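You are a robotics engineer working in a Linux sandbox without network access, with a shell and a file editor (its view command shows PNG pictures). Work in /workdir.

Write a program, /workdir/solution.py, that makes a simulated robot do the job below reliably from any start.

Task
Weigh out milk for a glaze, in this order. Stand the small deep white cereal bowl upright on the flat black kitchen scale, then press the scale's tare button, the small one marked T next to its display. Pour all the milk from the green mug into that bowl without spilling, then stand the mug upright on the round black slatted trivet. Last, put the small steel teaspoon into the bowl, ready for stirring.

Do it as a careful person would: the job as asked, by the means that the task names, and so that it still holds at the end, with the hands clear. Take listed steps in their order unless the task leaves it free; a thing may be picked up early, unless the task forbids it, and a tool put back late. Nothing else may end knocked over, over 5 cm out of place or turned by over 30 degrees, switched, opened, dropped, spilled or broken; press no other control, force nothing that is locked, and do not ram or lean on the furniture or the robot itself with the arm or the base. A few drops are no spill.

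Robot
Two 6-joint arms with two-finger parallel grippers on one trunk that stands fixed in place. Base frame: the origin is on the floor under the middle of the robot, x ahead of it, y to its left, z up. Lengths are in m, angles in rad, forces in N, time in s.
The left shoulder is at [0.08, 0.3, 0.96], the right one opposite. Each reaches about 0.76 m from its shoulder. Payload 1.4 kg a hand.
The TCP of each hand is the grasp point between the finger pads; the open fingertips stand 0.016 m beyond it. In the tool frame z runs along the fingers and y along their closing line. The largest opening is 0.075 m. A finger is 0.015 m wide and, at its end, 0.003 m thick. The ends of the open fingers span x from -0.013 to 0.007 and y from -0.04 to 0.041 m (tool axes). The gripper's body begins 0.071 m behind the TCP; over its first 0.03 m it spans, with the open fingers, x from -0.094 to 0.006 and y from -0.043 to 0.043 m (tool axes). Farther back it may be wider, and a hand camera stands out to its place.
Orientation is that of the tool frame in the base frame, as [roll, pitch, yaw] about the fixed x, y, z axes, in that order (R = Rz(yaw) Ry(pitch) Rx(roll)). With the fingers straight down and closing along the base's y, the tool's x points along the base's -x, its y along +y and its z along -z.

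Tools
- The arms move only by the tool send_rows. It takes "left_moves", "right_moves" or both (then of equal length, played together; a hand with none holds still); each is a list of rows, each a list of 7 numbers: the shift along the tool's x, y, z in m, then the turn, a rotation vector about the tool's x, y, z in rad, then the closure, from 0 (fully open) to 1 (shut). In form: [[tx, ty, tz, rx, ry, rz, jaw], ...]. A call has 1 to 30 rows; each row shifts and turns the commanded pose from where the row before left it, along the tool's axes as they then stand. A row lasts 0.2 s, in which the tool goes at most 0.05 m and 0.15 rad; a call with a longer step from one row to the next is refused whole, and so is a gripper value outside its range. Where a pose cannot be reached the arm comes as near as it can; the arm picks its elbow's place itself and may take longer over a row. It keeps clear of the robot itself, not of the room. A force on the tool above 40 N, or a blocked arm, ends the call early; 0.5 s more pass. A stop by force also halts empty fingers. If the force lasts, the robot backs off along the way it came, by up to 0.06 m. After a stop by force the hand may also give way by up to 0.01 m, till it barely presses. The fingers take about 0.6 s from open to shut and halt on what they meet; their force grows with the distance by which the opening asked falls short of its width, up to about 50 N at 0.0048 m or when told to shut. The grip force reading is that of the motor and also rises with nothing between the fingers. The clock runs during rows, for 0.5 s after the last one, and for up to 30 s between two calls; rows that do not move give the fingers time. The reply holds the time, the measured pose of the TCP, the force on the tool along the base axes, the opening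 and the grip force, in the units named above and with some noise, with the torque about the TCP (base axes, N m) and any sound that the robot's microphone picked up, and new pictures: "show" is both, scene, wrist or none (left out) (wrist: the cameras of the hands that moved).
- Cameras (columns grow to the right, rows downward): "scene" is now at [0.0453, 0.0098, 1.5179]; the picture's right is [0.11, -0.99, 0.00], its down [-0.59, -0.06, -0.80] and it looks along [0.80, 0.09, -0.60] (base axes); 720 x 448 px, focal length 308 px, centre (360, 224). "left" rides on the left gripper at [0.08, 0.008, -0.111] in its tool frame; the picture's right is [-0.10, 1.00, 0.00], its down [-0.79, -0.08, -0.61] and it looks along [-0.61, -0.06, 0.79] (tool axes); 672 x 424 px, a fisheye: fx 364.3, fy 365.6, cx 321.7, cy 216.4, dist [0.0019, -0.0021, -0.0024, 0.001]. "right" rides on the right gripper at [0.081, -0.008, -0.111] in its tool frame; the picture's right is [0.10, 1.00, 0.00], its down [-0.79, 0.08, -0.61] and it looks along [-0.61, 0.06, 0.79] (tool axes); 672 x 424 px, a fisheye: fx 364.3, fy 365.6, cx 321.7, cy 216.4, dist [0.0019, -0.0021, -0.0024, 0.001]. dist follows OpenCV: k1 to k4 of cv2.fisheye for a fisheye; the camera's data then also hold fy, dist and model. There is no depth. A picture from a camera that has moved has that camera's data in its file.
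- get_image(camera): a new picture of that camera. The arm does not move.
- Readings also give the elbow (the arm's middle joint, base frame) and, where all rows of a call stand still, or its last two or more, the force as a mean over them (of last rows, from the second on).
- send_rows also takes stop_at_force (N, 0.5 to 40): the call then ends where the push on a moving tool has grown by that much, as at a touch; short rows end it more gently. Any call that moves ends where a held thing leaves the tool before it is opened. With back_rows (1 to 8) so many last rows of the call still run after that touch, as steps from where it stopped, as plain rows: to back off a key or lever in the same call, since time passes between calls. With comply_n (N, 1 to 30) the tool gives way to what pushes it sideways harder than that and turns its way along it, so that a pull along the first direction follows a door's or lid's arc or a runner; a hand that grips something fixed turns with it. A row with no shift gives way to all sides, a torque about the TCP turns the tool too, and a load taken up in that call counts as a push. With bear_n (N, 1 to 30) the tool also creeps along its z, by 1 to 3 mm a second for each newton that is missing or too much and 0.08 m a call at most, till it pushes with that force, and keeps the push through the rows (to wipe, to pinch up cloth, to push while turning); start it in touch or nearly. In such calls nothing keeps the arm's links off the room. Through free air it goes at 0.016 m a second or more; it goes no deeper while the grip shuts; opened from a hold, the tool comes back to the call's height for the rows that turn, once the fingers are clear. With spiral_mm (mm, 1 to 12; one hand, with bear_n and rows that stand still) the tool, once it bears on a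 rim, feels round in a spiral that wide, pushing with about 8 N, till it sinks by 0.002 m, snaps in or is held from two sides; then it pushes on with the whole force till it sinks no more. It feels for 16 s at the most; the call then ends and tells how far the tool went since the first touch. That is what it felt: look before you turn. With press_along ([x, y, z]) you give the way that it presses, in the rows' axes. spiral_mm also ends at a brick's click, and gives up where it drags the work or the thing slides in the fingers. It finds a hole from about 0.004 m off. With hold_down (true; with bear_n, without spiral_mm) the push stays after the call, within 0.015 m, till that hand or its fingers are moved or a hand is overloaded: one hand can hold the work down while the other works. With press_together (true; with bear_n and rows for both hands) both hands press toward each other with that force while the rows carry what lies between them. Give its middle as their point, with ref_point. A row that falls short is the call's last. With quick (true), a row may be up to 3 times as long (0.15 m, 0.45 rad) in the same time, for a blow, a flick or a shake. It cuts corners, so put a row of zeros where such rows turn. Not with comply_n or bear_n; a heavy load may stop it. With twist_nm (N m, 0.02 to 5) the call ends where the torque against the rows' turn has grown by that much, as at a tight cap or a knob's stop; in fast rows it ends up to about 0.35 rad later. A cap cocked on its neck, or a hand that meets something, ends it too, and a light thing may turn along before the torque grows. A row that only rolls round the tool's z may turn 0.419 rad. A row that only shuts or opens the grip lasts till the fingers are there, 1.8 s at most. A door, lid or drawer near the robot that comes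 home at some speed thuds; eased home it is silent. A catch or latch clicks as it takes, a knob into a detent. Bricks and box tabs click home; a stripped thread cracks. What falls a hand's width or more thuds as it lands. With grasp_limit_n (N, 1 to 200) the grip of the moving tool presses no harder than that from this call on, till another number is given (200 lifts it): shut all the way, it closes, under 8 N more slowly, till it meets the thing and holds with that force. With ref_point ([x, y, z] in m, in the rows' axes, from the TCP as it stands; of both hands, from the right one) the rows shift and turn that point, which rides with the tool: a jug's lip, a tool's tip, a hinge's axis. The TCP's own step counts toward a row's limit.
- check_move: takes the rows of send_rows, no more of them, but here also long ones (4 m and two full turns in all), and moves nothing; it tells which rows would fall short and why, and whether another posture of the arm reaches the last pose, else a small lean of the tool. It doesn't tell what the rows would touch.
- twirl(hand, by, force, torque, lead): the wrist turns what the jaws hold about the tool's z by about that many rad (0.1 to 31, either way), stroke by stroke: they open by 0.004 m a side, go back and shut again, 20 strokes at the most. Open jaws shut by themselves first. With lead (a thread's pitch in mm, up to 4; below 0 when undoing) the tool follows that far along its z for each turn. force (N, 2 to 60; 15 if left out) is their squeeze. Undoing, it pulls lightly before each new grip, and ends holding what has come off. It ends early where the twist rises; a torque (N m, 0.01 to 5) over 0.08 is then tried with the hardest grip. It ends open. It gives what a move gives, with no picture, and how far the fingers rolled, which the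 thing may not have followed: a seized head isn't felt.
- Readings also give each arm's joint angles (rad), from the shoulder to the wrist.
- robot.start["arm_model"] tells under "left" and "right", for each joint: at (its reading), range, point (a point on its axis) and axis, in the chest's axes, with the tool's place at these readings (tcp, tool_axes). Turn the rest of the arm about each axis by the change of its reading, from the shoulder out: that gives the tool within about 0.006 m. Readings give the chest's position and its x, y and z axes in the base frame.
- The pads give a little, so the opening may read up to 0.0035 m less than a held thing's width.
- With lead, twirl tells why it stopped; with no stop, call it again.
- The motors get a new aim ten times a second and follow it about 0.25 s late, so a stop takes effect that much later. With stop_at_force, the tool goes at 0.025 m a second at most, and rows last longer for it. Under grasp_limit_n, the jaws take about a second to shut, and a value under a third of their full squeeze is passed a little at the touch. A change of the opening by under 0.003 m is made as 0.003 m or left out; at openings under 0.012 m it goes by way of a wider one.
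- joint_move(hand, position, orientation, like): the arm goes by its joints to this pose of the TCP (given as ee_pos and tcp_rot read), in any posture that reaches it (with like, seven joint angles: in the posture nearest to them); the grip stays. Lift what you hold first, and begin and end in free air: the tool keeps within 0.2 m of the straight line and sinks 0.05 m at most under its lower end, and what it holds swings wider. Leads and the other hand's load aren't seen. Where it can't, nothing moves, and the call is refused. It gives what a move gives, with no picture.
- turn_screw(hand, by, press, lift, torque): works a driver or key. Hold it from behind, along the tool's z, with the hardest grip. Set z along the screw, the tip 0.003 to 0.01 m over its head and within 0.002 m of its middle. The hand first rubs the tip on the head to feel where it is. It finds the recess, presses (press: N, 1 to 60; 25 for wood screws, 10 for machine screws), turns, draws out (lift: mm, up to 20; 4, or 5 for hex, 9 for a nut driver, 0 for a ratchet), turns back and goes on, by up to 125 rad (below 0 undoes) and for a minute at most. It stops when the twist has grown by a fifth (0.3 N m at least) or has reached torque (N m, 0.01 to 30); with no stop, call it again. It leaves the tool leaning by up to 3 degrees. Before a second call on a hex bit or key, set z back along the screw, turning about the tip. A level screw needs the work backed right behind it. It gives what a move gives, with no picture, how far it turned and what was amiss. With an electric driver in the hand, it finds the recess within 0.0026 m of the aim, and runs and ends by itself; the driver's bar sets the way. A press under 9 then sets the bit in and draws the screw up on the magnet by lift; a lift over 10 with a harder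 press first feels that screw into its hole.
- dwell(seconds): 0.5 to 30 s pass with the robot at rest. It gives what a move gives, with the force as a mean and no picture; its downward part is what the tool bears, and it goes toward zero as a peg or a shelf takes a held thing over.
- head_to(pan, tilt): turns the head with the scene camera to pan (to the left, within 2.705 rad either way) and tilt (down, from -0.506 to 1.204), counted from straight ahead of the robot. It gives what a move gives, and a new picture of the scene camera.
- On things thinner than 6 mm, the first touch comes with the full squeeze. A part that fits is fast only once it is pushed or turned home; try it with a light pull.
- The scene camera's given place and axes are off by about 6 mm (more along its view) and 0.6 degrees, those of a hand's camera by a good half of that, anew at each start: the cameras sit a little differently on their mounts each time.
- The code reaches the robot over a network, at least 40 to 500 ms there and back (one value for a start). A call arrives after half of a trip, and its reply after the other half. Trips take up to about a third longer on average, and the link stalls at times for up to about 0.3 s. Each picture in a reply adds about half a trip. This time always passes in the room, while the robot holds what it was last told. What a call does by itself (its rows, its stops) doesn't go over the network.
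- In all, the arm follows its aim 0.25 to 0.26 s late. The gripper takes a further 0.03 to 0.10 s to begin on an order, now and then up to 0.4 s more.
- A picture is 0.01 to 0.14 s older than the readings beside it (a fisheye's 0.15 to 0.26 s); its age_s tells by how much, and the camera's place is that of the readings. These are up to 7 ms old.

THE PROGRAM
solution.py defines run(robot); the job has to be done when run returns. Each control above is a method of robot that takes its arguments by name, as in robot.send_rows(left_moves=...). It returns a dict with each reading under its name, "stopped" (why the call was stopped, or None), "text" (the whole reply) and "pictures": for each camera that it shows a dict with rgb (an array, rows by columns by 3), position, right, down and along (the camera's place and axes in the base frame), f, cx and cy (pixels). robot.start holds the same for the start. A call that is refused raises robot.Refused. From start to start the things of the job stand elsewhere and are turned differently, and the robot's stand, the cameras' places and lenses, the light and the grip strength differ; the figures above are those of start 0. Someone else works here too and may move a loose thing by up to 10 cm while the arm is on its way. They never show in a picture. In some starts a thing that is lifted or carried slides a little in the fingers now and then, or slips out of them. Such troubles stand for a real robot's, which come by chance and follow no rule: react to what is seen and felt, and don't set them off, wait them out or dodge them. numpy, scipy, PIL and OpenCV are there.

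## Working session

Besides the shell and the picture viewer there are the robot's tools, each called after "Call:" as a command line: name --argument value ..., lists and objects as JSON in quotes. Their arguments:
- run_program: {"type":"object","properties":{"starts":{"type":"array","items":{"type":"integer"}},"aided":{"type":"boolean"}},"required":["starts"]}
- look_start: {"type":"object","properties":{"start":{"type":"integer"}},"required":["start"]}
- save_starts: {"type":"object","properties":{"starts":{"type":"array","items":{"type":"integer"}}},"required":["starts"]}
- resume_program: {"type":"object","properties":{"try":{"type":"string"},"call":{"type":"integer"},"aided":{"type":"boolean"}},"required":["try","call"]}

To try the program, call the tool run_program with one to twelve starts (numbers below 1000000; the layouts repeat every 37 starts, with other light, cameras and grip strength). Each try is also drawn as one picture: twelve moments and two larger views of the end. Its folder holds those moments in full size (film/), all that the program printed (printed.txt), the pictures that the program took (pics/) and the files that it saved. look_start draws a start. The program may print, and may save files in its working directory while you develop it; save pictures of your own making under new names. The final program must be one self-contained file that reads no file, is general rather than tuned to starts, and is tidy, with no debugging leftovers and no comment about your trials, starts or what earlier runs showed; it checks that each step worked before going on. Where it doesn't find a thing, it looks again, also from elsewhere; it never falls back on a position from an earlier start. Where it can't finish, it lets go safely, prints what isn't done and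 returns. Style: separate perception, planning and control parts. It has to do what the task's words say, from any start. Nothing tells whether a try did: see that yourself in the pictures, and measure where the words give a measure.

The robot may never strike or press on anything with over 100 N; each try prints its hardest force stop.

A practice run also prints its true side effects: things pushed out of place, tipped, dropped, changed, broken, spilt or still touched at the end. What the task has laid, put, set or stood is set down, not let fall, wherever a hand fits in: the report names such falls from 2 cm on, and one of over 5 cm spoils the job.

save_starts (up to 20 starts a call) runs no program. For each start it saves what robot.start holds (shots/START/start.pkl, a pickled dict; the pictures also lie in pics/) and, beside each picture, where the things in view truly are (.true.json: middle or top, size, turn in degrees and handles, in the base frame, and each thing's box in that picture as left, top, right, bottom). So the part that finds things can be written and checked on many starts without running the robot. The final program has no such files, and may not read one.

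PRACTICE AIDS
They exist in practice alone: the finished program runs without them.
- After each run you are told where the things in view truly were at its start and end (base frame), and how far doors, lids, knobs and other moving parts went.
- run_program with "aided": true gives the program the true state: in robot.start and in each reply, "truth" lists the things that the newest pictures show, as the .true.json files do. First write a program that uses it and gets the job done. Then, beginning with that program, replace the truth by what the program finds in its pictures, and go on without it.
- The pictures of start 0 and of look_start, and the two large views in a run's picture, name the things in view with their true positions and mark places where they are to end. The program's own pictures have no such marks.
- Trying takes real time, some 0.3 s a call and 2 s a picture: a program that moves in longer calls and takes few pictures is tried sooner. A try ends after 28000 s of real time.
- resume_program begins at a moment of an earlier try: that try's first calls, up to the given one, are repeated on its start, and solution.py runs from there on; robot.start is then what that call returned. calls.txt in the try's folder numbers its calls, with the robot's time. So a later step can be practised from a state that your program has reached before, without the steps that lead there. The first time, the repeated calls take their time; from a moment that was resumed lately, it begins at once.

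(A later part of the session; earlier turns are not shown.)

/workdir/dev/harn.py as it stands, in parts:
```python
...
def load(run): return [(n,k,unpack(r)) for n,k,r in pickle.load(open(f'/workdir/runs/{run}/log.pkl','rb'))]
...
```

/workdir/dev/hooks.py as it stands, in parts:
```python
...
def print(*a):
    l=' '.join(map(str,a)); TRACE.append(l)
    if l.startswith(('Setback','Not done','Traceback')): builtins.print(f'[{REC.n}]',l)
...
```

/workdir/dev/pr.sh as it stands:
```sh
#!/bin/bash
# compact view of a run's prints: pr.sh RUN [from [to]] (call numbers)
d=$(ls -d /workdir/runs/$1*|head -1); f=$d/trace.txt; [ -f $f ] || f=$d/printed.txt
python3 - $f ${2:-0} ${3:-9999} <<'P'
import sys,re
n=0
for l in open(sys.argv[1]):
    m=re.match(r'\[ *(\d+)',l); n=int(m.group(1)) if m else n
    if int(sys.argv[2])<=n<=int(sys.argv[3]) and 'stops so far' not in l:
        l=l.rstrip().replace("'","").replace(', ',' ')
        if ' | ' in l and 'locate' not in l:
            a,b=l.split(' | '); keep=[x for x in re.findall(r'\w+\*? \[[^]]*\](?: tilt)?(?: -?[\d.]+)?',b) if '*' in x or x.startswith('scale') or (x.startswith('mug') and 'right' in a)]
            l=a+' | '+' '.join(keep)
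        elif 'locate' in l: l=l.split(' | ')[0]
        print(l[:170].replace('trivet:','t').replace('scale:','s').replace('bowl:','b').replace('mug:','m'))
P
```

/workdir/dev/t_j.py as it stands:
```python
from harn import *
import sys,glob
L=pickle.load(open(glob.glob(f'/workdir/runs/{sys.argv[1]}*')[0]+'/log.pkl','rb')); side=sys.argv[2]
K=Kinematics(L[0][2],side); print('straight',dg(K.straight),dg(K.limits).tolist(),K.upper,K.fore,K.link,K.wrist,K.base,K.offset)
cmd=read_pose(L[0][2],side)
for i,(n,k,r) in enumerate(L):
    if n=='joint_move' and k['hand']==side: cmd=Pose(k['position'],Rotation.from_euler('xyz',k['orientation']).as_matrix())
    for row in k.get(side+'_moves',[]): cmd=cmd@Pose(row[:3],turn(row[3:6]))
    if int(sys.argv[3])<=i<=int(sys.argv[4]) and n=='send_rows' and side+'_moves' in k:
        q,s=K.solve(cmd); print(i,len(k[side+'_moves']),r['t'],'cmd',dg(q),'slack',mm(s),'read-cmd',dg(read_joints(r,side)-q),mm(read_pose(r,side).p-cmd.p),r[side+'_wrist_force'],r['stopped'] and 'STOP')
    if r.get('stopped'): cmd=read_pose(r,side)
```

```bash
cd /workdir; cp solution.py dev/solution_028.py; dev/pr.sh 028_start30 95 125 | cut -c1-170;  cd dev; python t_j.py 028_start30 right 93 132 | cut -c1-200 | tail -n +2; cat > /workdir/solution.py <<'P'
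import numpy as np
from scipy.spatial.transform import Rotation
def run(robot):
    r=robot.start
    R=Rotation.from_euler('xyz',r['right_tcp_rot']).as_matrix()@Rotation.from_rotvec([0,-0.19,0]).as_matrix()
    up=R.T@[0,0,1.]
    p=np.array(r['right_ee_pos'])
    def go(d,rows=3):
        nonlocal p
        r=robot.send_rows(right_moves=[[*(up*d/rows).tolist(),0,0,0,1.0]]*rows)
        q=np.array(r['right_ee_pos']); print(f'{d*1000:.0f} moved',((q-p)*1000).round(1),r['stopped'] and r['stopped'][:50]); p=q
        return r['stopped']
    go(0.02)
    for X in (0.004,0.006,0.008,0.010,0.012,0.014,0.016,0.018,0.02,0.023,0.026,0.03,0.035):
        go(-X)
        if go(X):
            go(0.075,6)
            break
    for X in (0.05,0.045,0.04,0.036,0.033,0.03,0.027,0.024,0.021,0.018):
        go(-X)
        if go(X): break
P
```

```text
[ 95   159] scene {m 0.71 s 0.8 b 0.94} | scale [12.1 -15.4] -0.7 mug* [9.9 -17.9 3.1] tilt 1.7
[ 97   162] right {m 1.0 s 0.92} hand [-0.1 -0.8 -2.0] 0.7 | scale [11.6 -16.7] -0.8 mug* [10.8 -20.2 1.2] tilt 19.4
[ 98   162] scene {s 0.78 t 0.5 b 0.94} | scale [11.6 -16.7] -0.8 mug* [10.8 -20.2 1.2] tilt 19.4
[100   166] right {m 0.96 s 0.76} hand [-0.2 0.9 -0.3] 0.1 | scale [11.5 -17.0] -0.8 mug* [11.0 -20.3 1.7] tilt 39.0
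[101   166] scene {s 0.79 t 0.64 b 0.97} | scale [11.5 -17.0] -0.9 mug* [11.0 -20.4 1.7] tilt 39.0
[102   169] lag right [0.8 -1.1 -9.1] [-0.1 0.7 -0.4 0.9 -0.1 0.6] lead [0.2 -0.8 0.6 -0.5 0.3 -0.3]
[103   169] right {m 0.98 s 0.9} hand [-0.9 -0.6 -2.2] 0.1 | scale [11.2 -18.0] -0.9 mug* [9.5 -21.3 1.0] tilt 47.9
[105   171] right {m 1.0 s 0.95} hand [0.6 0.6 0.7] 0.2 | scale [11.4 -17.5] -0.9 mug* [10.4 -19.7 0.3] tilt 57.4
[107   174] right {m 1.0 s 0.92} hand [-0.8 0.0 -0.0] 0.0 | scale [11.4 -17.5] -0.9 mug* [10.1 -20.3 1.2] tilt 65.2
[109   177] right {m 1.0 s 0.87} hand [0.3 -0.0 0.0] 0.1 | scale [11.3 -17.6] -1.0 mug* [9.5 -19.4 1.0] tilt 74.0
[110   179] lag right [-1.5 -2.2 10.2] [0.0 -0.8 0.5 -1.2 0.2 0.2] lead [-0.2 0.8 0.6 -0.5 -0.3 -0.3]
[111   179] right {m 1.0 s 0.75} hand [-0.1 1.1 0.3] 0.1 | scale [11.4 -17.3] -0.9 mug* [11.3 -21.4 0.5] tilt 83.0
[112   182] lag right [-1.9 -0.2 8.7] [0.1 -0.3 0.0 -1.0 0.4 0.2] lead [-0.2 0.8 0.6 -0.5 -0.3 -0.3]
[113   182] right {m 1.0 s 0.81 b 0.65} hand [-0.3 0.9 -0.1] 0.1 | scale [11.5 -17.1] -1.0 mug* [11.6 -20.2 0.4] tilt 91.0
[115   184] right {m 0.96 s 0.83 b 0.77} hand [-0.4 0.7 -0.5] 0.1 | scale [11.5 -16.9] -1.0 mug* [11.4 -19.6 0.3] tilt 99.0
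[117   187] right {m 0.94 s 0.85 b 0.83} hand [-0.4 0.7 -0.4] 0.1 | scale [11.6 -16.5] -1.0 mug* [11.7 -18.4 0.9] tilt 107.7
      #118> the right forearm leant on something up to 6 N
[118   190] lag right [-2.8 2.9 15.5] [0.3 -0.9 -0.6 0.0 0.0 0.2] lead [-0.2 0.8 -0.6 -0.5 -0.3 -0.3]
[119   190] right {m 0.96 s 0.76 b 0.88} hand [-0.0 1.0 0.4] 0.1 | scale [11.7 -16.2] -1.0 mug* [12.1 -17.6 1.1] tilt 116.8
      #121> the right forearm leant on something up to 5 N
      #123> the right forearm leant on something up to 5 N
[123   196] lag right [-1.9 1.7 15.7] [0.3 -0.6 -1.0 0.1 0.2 0.2] lead [-0.2 0.8 -0.6 -0.5 -0.3 -0.3]
      #124> the right forearm leant on something up to 4 N
      #125> the right forearm leant on something up to 6 N
93 4 159.1 cmd [22.4 59.4 27.8 20.2 82.8 -8.8] slack 3.8 read-cmd [-0.   4.   0.3  6.1  0.   0.2] [ -9.2  -4.6 -71.9] [-2.6, -1.8, -7.5] None
96 9 162.3 cmd [ 27.9  58.9  27.5  10.3  95.7 -23.5] slack 3.7 read-cmd [-0.2  2.9  1.2  7.  -0.6  0.8] [ -5.6  -2.  -73.3] [8.3, 3.6, -3.5] None
99 9 165.6 cmd [ 32.3  59.7  38.8  -9.  104.6 -41.2] slack 12.3 read-cmd [-0.3  1.4  0.5  7.  -0.8  0.9] [ -2.6  -1.8 -49.6] [4.5, 2.8, -1.6] None
102 8 168.7 cmd [ 33.   56.7  47.6 -21.  105.3 -50.2] slack 22.4 read-cmd [-0.3  3.6  0.4  7.9 -0.5  1.2] [  3.3   0.  -78.6] [11.4, 6.3, -3.8] None
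104 7 171.4 cmd [ 33.2  58.8  50.4 -29.1 104.  -58.6] slack 26.2 read-cmd [-0.4  1.7  1.1  7.   0.1  0.9] [  3.5  -3.  -58.8] [2.9, 2.8, -1.2] None
106 7 173.9 cmd [ 33.3  59.7  54.6 -37.1 102.1 -66.6] slack 32.4 read-cmd [-0.2  1.3  1.5  7.   0.2  1.2] [  2.9  -0.1 -58.1] [4.2, 2.4, -2.4] None
108 8 176.6 cmd [ 33.4  61.7  56.2 -45.4 100.  -74.2] slack 35.1 read-cmd [-0.1  0.9  1.3  7.3  0.8  1.2] [  5.9  -0.4 -51.3] [-1.1, -0.7, -2.5] None
110 7 179.1 cmd [ 33.   63.8  57.7 -53.   96.9 -81.5] slack 37.4 read-cmd [0.2 0.6 1.4 6.4 0.8 1.1] [  6.3   3.2 -45.6] [-2.5, -2.0, -0.7] None
112 8 181.8 cmd [ 32.4  66.1  58.7 -58.8  92.8 -88.3] slack 39.2 read-cmd [0.3 0.8 0.7 5.8 1.  1.2] [  6.9   5.6 -39. ] [-1.3, 0.3, -0.4] None
114 8 184.5 cmd [ 31.7  68.6  57.1 -63.4  88.2 -94.9] slack 36.5 read-cmd [0.2 0.5 1.7 5.6 0.5 1.3] [  9.    5.7 -43. ] [-6.8, -3.9, -1.5] None
116 8 187.2 cmd [  31.1   71.5   55.4  -67.5   83.8 -101.5] slack 33.7 read-cmd [0.3 0.8 1.4 5.6 0.7 0.9] [ 10.3   8.5 -42.3] [-6.2, -3.7, -0.4] None
118 8 189.9 cmd [  30.3   74.7   52.2  -70.6   78.7 -107.2] slack 28.8 read-cmd [ 0.5 -0.1  1.1  5.4  0.3  1.1] [  9.3  10.9 -26.8] [-7.2, -4.4, 0.2] None
121 3 193.3 cmd [  31.9   70.    56.8  -66.5   86.3 -101.8] slack 36.0 read-cmd [-0.5  2.4  0.8  4.2 -0.3  0.1] [ 13.2   2.  -50.8] [8.2, 3.2, -5.9] None
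123 3 196.3 cmd [  30.8   74.6   52.4  -70.8   80.8 -107.8] slack 29.0 read-cmd [0.4 0.1 0.7 5.4 0.6 1.1] [ 10.3   9.7 -26.6] [-3.2, 0.0, -0.3] None
125 3 199.3 cmd [  31.9   70.    56.8  -66.5   86.3 -101.8] slack 36.0 read-cmd [-0.2  2.7  0.3  4.4  0.   0.2] [ 12.8   4.1 -51.4] [2.4, 2.0, -2.9] None
127 3 202.3 cmd [  30.8   74.6   52.4  -70.8   80.8 -107.8] slack 29.0 read-cmd [ 0.4 -0.4  1.9  4.7  0.5  0.9] [  7.9   9.7 -27.1] [-12.1, -7.3, 2.5] None
130 7 207.4 cmd [ 33.1  63.8  59.8 -55.2  95.5 -88.1] slack 41.0 read-cmd [-0.1  2.8  0.7  4.3 -0.1  0.4] [  8.4   3.8 -56.8] [-3.0, -1.3, -3.4] None
131 7 209.5 cmd [ 33.1  58.   52.2 -29.9 103.5 -65.4] slack 28.8 read-cmd [ 0.1  2.7  1.7  3.8 -0.3  0.1] [  2.9   3.5 -63.5] [-1.3, -1.8, -5.6] None
132 7 211.8 cmd [ 31.5  61.4  28.    4.7 102.6 -40.9] slack 4.0 read-cmd [0.2 1.4 1.8 4.7 0.  0.1] [ -3.6   0.4 -50.3] [12.9, 7.7, -0.8] None
```

Call:
resume_program --try "028_start30" --call 95

```text
start 30: the program ran to its end; ended at 222 s after 47 calls; force stops 0; side effects: mug is still touched; picture: runs/029_start30/film.png
truly, at the start (base frame, m): cereal bowl middle [0.669, 0.438, 0.914], turned 155.0 degrees; kitchen scale middle [0.713, 0.152, 0.889], turned -84.0 degrees; kitchen scale tare button middle [0.634, 0.088, 0.899], slid to -0.0 (shut 0.0, open 0.002); mug middle [0.741, -0.027, 0.927], turned -123.0 degrees; trivet middle [0.586, -0.248, 0.889], turned -126.0 degrees; teaspoon middle [0.495, 0.209, 0.887], turned 86.0 degrees
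truly, at the end (base frame, m): cereal bowl middle [0.703, 0.132, 0.932], turned 121.0 degrees; kitchen scale middle [0.713, 0.152, 0.889], turned -84.0 degrees; kitchen scale tare button middle [0.634, 0.088, 0.899], slid to -0.0 (shut 0.0, open 0.002); mug middle [0.723, -0.004, 0.931], turned -144.0 degrees; trivet middle [0.586, -0.248, 0.889], turned -126.0 degrees; teaspoon middle [0.495, 0.209, 0.887], turned 86.0 degrees; cutlery drawer middle [0.731, 0.099, 0.725], slid to 0.0 (shut 0.0, open 0.4); steel mixing bowl middle [1.1, -0.01, 0.93], turned -90.0 degrees; skimmer middle [1.05, 0.18, 0.889], turned 0.0 degrees
truly, parts that move: kitchen scale tare button slides from 0 (shut) to 2 (open) mm: -0 at the start, -0 to 0.1 on the way, -0 at the end; cutlery drawer slides from 0 (shut) to 400 (open) mm: 0 at the start, 0 to 0 on the way, 0 at the end
20 moved [ 0.6  0.2 45.7] None
-4 moved [ -1.6  -0.5 -31.7] None
4 moved [-0.4 -0.4 17.1] None
-6 moved [-11.   -5.2 -50.4] stopped in row 3 (right hand): the arm was blocked
6 moved [1.6 0.4 0.5] None
-8 moved [ 3.   1.1 -1.7] None
8 moved [-3.2 -1.4  1.2] None
-10 moved [ 2.7  1.  -2.2] None
10 moved [-2.1  0.4  1.5] None
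-12 moved [ 2.2  0.9 -2. ] None
12 moved [-3.9 -2.3  2.7] None
-14 moved [ 2.6  1.  -2.6] None
14 moved [0.  0.1 2.6] None
-16 moved [ 0.9  0.1 -3.2] None
16 moved [-2.6 -1.6  3.1] None
-18 moved [ 1.9  0.9 -2.9] None
18 moved [-0.7  0.2  3.5] None
-20 moved [ 1.1  1.  -4.3] None
20 moved [-0.4 -0.9  3.7] None
-23 moved [ 1.7  1.3 -4.6] None
23 moved [-2.4 -0.9  5. ] None
-26 moved [ 3.  -0.3 -5.7] None
26 moved [-3.3 -0.8  5.4] None
-30 moved [ 1.5  1.2 -5.8] None
30 moved [-0.7 -1.   6.1] None
-35 moved [ 1.4  0.4 -9.3] None
35 moved [-0.1 -0.2 13.7] None
-50 moved [ -0.1   0.2 -13.5] None
50 moved [ 1.2  1.1 17.6] None
-45 moved [ -0.6  -1.3 -17. ] None
45 moved [-2.2  0.6 11.8] None
-40 moved [ -0.2  -1.4 -11.3] None
40 moved [ 1.8  1.9 15.3] None
-36 moved [ -0.5  -0.5 -14.6] None
36 moved [-2.6 -0.2  6.7] None
-33 moved [ 2.6 -0.8 -6.2] None
33 moved [-1.5  0.5  8.4] None
-30 moved [ 1.6  0.1 -7.9] None
30 moved [-1.2  0.3 10.6] None
-27 moved [ 0.4 -0.1 -9.9] None
27 moved [-0.3 -0.1  5.6] None
-24 moved [ 2.7  0.5 -4.8] None
24 moved [-2.4 -0.3  7.4] None
-21 moved [ 1.8  0.3 -6.8] None
21 moved [-1.7 -0.4  4.1] None
-18 moved [ 0.7  0.2 -2.9] None
18 moved [-0.9  0.7  3.1] None
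```

```bash
cd /workdir; dev/pr.sh 028_start14 100 200 | cut -c1-170; grep -n "spil" runs/028_start14/printed.txt runs/028_start14/calls.txt; ls runs/028_start14/film runs/028_start14/pics | head -40
```

```text
[102   225]    right {s 1.0 t 0.79 b 1.0 m 0.82} hand [-0.1 0.5 0.5] 0.1 | scale [0.5 -7.2] -0.3 mug [-2.0 -7.6] -0.8
[102   225]   view right mug 45 -30 75
[105   234]    right {t 0.71 m 0.88} hand [0.5 0.5 -0.4] 0.1 | scale [0.6 -7.3] -0.3 mug [-1.7 -7.4] -0.8
[105   234]   handle_yaw -120.5 max 16.8 at -120.0 (0.0s)
[105   234]   handle_yaw -120.5 max 16.8 at -120.0 (0.0s)
[105   234]  reach_for right mug [64.0 0.0 65.9] 0.045
[109   243]   right {t 0.96 m 0.89} hand [0.2 -0.5 1.9] 0.2 | scale [0.5 -7.4] -0.3 mug [-1.9 -7.3] 0.5
[114   251]   right {t 0.85 m 0.51} hand [0.6 -0.5 -1.0] 0.1 | scale [0.5 -7.5] -0.3 mug [-1.7 -7.3] 0.5
[116   255]   -> pitch 30.0 off [0.2 0.4 1.4] 0.1
[121   261]  locate mug True [632.9 -98.4 880.0] -120.5 0.78
[121   261]  lift right mug 3.5
[122   263]   grip 0.0 -> 14.0
[126   271]   -> opening 13.7 weight 3.7
[127   271] right {m 0.96} hand [-0.0 -0.0 -0.0] 0.0 | scale [0.6 -7.2] -0.3 mug* [-1.4 -4.7 0.6] tilt 9.9
[128   271] scene {m 0.7 s 0.84 t 0.84 b 0.95} | scale [0.5 -7.2] -0.3 mug* [-2.6 -7.2 1.0] tilt 11.7
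[131   277] right {m 0.98} hand [-0.0 -0.0 -0.0] 0.0 | scale [0.5 -7.3] -0.3 mug* [0.8 -6.5 1.5] tilt 0.3
[132   277] scene {s 0.85 b 0.97} | scale [0.5 -7.2] -0.3 mug* [0.7 -6.5 1.5] tilt 0.3
[134   281] right {m 1.0} hand [-0.0 0.0 0.0] 0.0 | scale [0.5 -7.2] -0.3 mug* [-0.1 -8.1 4.7] tilt 18.6
[135   281] scene {s 0.86 t 0.55 b 0.98} | scale [0.4 -7.2] -0.3 mug* [-0.2 -8.1 4.7] tilt 18.6
[137   286] right {m 0.96} hand [0.0 -0.0 -0.0] 0.0 | scale [0.4 -7.2] -0.3 mug* [-0.3 -8.1 3.5] tilt 39.8
[138   286] scene {s 0.86 t 0.65 b 1.0} | scale [0.4 -7.2] -0.3 mug* [-0.3 -8.1 3.4] tilt 39.8
[140   289] right {m 1.0 s 0.93} hand [1.5 -1.7 -3.3] 0.4 | scale [0.1 -8.4] -0.3 mug* [1.4 -8.7 -0.1] tilt 48.1
[142   293] right {m 0.96 s 0.87} hand [-1.1 0.6 0.2] 0.2 | scale [0.1 -8.3] -0.3 mug* [0.0 -12.1 0.3] tilt 56.7
[144   296] right {m 0.91 s 0.94} hand [0.3 0.7 -0.7] 0.1 | scale [0.1 -8.1] -0.3 mug* [1.3 -10.9 0.7] tilt 64.7
[146   299] right {m 0.98 s 0.96} hand [0.1 0.6 0.1] 0.0 | scale [0.2 -8.0] -0.3 mug* [1.0 -11.1 0.8] tilt 73.8
[147   302] lag right [-1.8 -1.7 15.2] [0.0 -1.0 0.1 -1.4 0.1 0.5] lead [-0.1 0.8 -0.6 -0.5 -0.3 -0.3]
[148   302] right {m 0.96 s 0.95} hand [0.2 0.7 0.2] 0.1 | scale [0.2 -7.9] -0.3 mug* [0.7 -10.1 1.2] tilt 81.9
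[149   306] lag right [-1.6 -0.1 9.8] [0.1 -0.7 0.1 -0.6 0.2 0.4] lead [-0.1 0.8 -0.6 -0.5 -0.3 -0.3]
[150   306] right {m 0.96 s 0.94} hand [0.0 0.6 0.2] 0.1 | scale [0.2 -7.7] -0.4 mug* [0.6 -8.6 0.6] tilt 90.3
[151   309] lag right [-1.0 -1.3 8.1] [0.0 -0.6 -0.0 -0.7 0.1 0.4] lead [-0.1 0.8 -0.6 -0.5 -0.3 -0.3]
[152   309] right {m 0.98 s 0.94 b 0.91} hand [-0.1 0.6 -0.0] 0.1 | scale [0.3 -7.5] -0.4 mug* [0.4 -8.3 1.0] tilt 99.0
[154   312] right {m 0.98 s 0.93 b 0.94} hand [-0.1 0.3 -0.0] 0.1 | scale [0.3 -7.4] -0.4 mug* [1.2 -7.6 1.7] tilt 107.2
[156   316] right {m 1.0 s 0.96 b 0.97} hand [-0.1 0.6 -0.1] 0.1 | scale [0.3 -7.2] -0.4 mug* [2.1 -7.2 1.6] tilt 115.6
[166   334] right {m 0.98 s 1.0 b 1.0} hand [0.0 0.2 0.0] 0.0 | scale [0.3 -7.1] -0.4 mug* [0.9 -7.1 1.2] tilt 115.8
[171   346] plan_set_down pitch 23.7 lean 5.0 slide 18.6 (0.0s)
[172   349] view left scale 68 0 0 [0.0 -0.086 0.018]
[174   352]  left {s 1.0 t 0.85 b 1.0} hand [0.4 0.3 -0.5] 0.2 | scale [0.4 -7.1] -0.4 mug* [0.4 -7.0 1.3] tilt 4.5
[174   352] display_width 0.77 (0.0s)
[176   358] ===== stand_mug
[176   358] set_down right mug f trivet
[177   358]  right {m 0.96} hand [-0.0 0.0 -0.0] 0.0 | scale [0.4 -7.1] -0.4 mug* [0.8 -6.1 0.5] tilt 5.3
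[178   358]  scene {s 0.83 b 0.91} | scale [0.3 -7.1] -0.4 mug* [0.7 -6.1 0.5] tilt 5.3
[178   358]  plan_set_down pitch 17.9 lean 0.0 slide 19.2 (0.0s)
[182   366]  right {m 0.96} hand [-0.0 -0.0 0.0] 0.0 | scale [0.3 -7.1] -0.4 mug* [-2.4 -5.6 0.8] tilt 0.4
[183   366]  scene {m 0.56 s 0.8 t 0.83 b 0.89} | scale [0.2 -7.5] -0.4 mug* [-3.4 -5.2 0.2] tilt 0.8
[183   366]  plan_set_down pitch 17.3 lean 0.0 slide 20.1 (0.0s)
[187   375]  withdraw right
[192   384] survey mug trivet
[193   386]  scene {s 0.83 t 0.85 b 0.89 m 0.54} | scale [0.2 -7.5] -0.4
[193   386] ===== lay_spoon
[193   386] take_spoon
[193   386]  survey spoon bowl
[194   388]   scene {s 0.8 t 0.83 b 0.88 m 0.53} | scale [0.2 -7.5] -0.4
[194   388]   locate spoon True [491.0 175.0 880.0] 89.5 0.28
[194   388]  plan_spoon_grasp pitch 69.6 (0.0s)
[196   393]  left {s 0.95 b 1.0} hand [1.1 -0.6 -3.1] 0.3 | scale [0.6 -7.6] -0.5
[196   393]  locate spoon True [491.0 175.7 880.0] 90.0 0.20
[196   393]  plan_spoon_grasp pitch 69.6 (0.0s)
runs/028_start14/film:
00_0s.png
01_34s.png
02_63s.png
03_98s.png
04_138s.png
05_199s.png
06_282s.png
07_359s.png
08_434s.png
09_480s.png
10_549s.png
11_592s.png

runs/028_start14/pics:
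000_left.json
000_left.png
000_right.json
000_right.png
000_scene.json
000_scene.png
006_scene.json
006_scene.png
009_left.json
009_left.png
013_left.json
013_left.png
016_left.json
016_left.png
020_left.json
020_left.png
029_left.json
029_left.png
030_scene.json
030_scene.png
034_left.json
034_left.png
035_scene.json
035_scene.png
047_scene.json
```

```bash
cd /workdir; cat dev/mont.py; python dev/mont.py /tmp/m.png 3 0.8 runs/028_start14/ov_{140,142,144,146,148,150,152,156,174}.jpg; tail -5 runs/028_start14/printed.txt; grep -n "^1[3-7][0-9]" runs/028_start14/calls.txt | cut -c1-150 | head -5
```

```text
import sys,cv2,numpy as np
def mont(files,out,cols=2,scale=1,crop=None):
    ims=[cv2.imread(f) for f in files]
    if crop: ims=[i[crop[1]:crop[3],crop[0]:crop[2]] for i in ims]
    ims=[cv2.resize(i,None,fx=scale,fy=scale,interpolation=cv2.INTER_CUBIC if scale>1 else cv2.INTER_AREA) for i in ims]
    h=max(i.shape[0] for i in ims);w=max(i.shape[1] for i in ims)
    rows=(len(ims)+cols-1)//cols
    M=np.zeros((rows*h,cols*w,3),np.uint8)
    for k,i in enumerate(ims):
        i=i.copy(); cv2.putText(i,'/'.join(files[k].split('/')[-3:]).replace('pics/','').replace('.png',''),(3,12),0,0.45,(0,255,255),1)
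        M[k//cols*h:k//cols*h+i.shape[0],k%cols*w:k%cols*w+i.shape[1]]=i
    cv2.imwrite(out,M)
if __name__=='__main__':
    mont(sys.argv[4:],sys.argv[1],int(sys.argv[2]),float(sys.argv[3]))
[269   571] scene {'scale': 0.82, 'trivet': 0.85, 'bowl': 0.83, 'mug': 0.58} | scale [1.3, -7.8] -0.5 bowl [1.4, -8.0] mug [-5.0, -5.7] -3.8 trivet [-3.6, -5.4] spoon* [3.1, -1.2, -6.3] tilt 71.3
[272   580] view left bowl 50 -20 70
[274   585]  left {'scale': 1.0, 'bowl': 1.0} hand [0.4, 0.6, 0.1] 0.1 | scale [1.3, -7.8] -0.5 bowl [1.4, -8.0] mug [-5.0, -5.7] -3.8 trivet [-3.6, -5.4]
[274   585] steel_in_bowl 0.05062091193478055 (0.0s)
[276   592] cpu 20
130:130 277.4 s send_rows
131:131 277.8 s get_image
132:132 278.4 s get_image
133:133 281.3 s send_rows
134:134 281.7 s get_image
```

View /tmp/m.png

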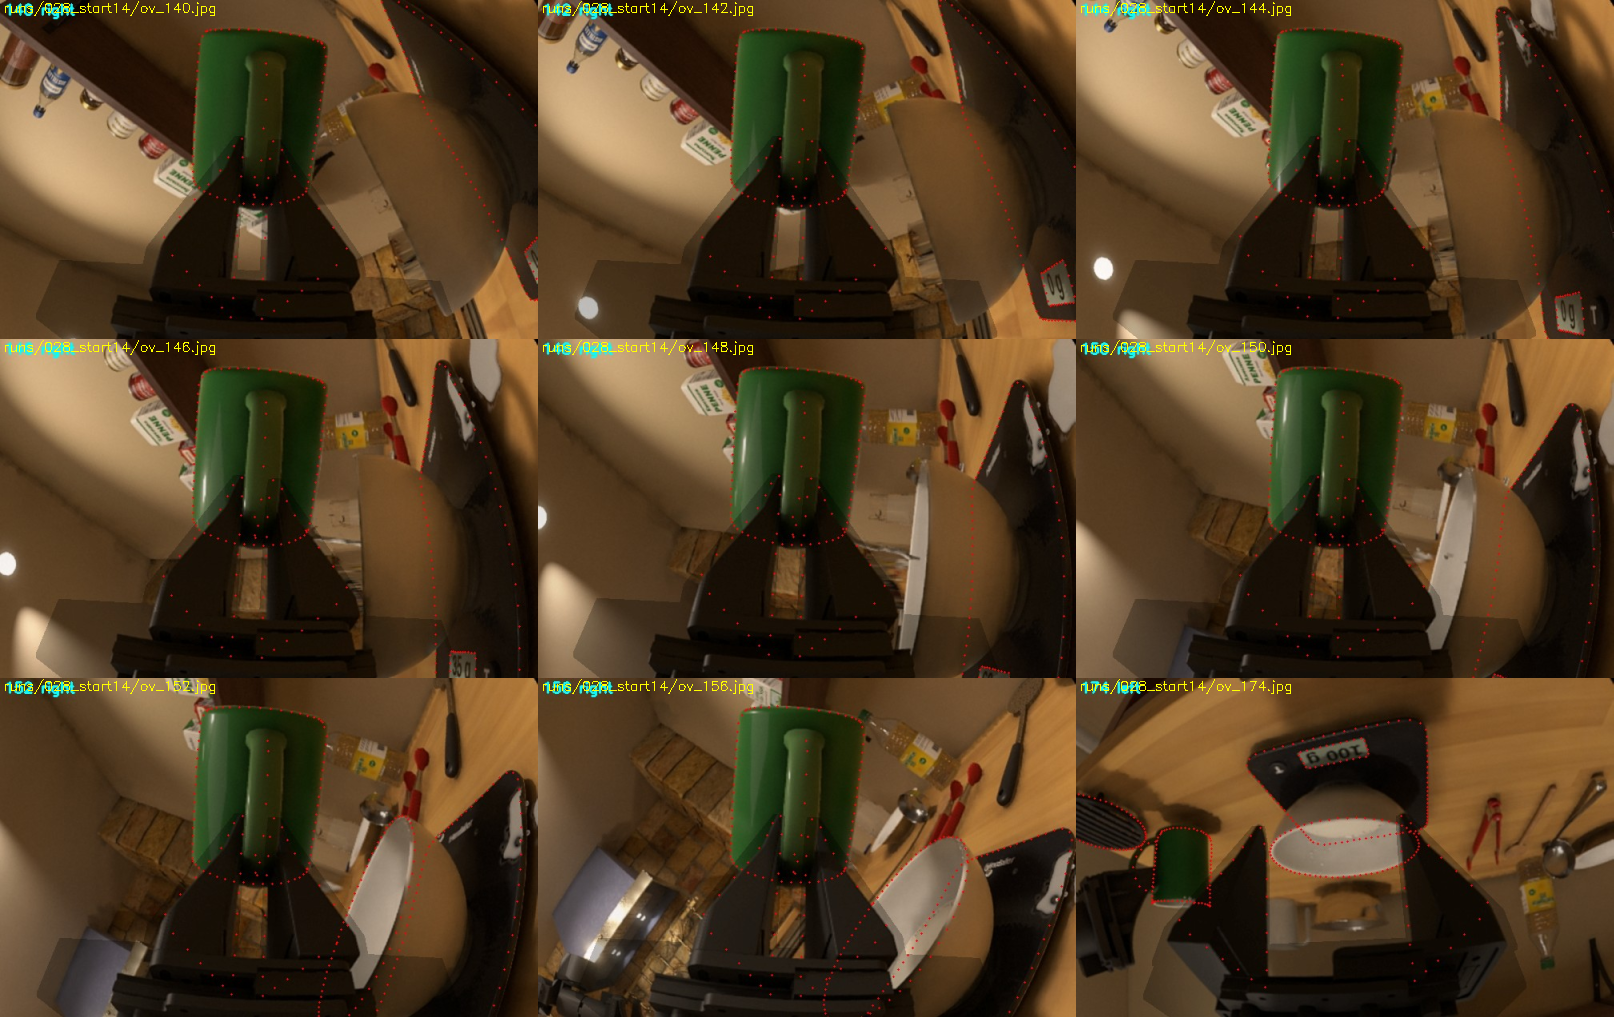

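```bash
cd /workdir/dev; python - <<'P'
from harn import *
L=load('028_start14')
ims=[]
for i in (142,144,146,148):
    im=L[i][2]['pictures']['right']['rgb'][...,::-1]
    im=(255*(im/255.)**.7).astype(np.uint8)
    ims.append(cv2.resize(im[:,330:],None,fx=1.4,fy=1.4,interpolation=cv2.INTER_CUBIC))
cv2.imwrite('/tmp/m.png',np.hstack(ims))
im=L[193][2]['pictures']['scene']['rgb'][...,::-1]
cv2.imwrite('/tmp/m2.png',cv2.resize(im[100:300,200:520],None,fx=4,fy=4,interpolation=cv2.INTER_CUBIC))
for i in (139,141,143,145,147):
    r=L[i][2]; T={t['name']:t for t in r.get('truth') or []}; print(i,r['t'],T.get('mug'),T.get('cereal bowl',{}).get('centre'))
print([t['name'] for t in L[193][2]['truth']])
P
```

```text
139 289.4 {'name': 'mug', 'centre': [0.703, 0.039, 1.009], 'size': [0.116, 0.078, 0.095], 'yaw': -158.0, 'tilt': 48, 'foot_top_z': [0.937, 1.08], 'handles': [[0.651, 0.025, 1.003]]} [0.66, 0.129, 0.932]
141 292.7 {'name': 'mug', 'centre': [0.702, 0.045, 1.014], 'size': [0.116, 0.078, 0.095], 'yaw': -154.0, 'tilt': 56, 'foot_top_z': [0.941, 1.086], 'handles': [[0.651, 0.027, 1.004]]} [0.66, 0.129, 0.932]
143 295.9 {'name': 'mug', 'centre': [0.704, 0.049, 1.017], 'size': [0.116, 0.078, 0.095], 'yaw': -150.0, 'tilt': 64, 'foot_top_z': [0.946, 1.088], 'handles': [[0.656, 0.029, 1.005]]} [0.66, 0.129, 0.932]
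145 299.2 {'name': 'mug', 'centre': [0.702, 0.054, 1.019], 'size': [0.116, 0.078, 0.095], 'yaw': -145.0, 'tilt': 73, 'foot_top_z': [0.952, 1.087], 'handles': [[0.655, 0.031, 1.005]]} [0.66, 0.129, 0.932]
147 302.2 {'name': 'mug', 'centre': [0.7, 0.058, 1.038], 'size': [0.116, 0.078, 0.095], 'yaw': -142.0, 'tilt': 81, 'foot_top_z': [0.974, 1.103], 'handles': [[0.655, 0.033, 1.02]]} [0.66, 0.129, 0.932]
['cereal bowl', 'kitchen scale', 'kitchen scale tare button', 'mug', 'trivet', 'teaspoon']
```

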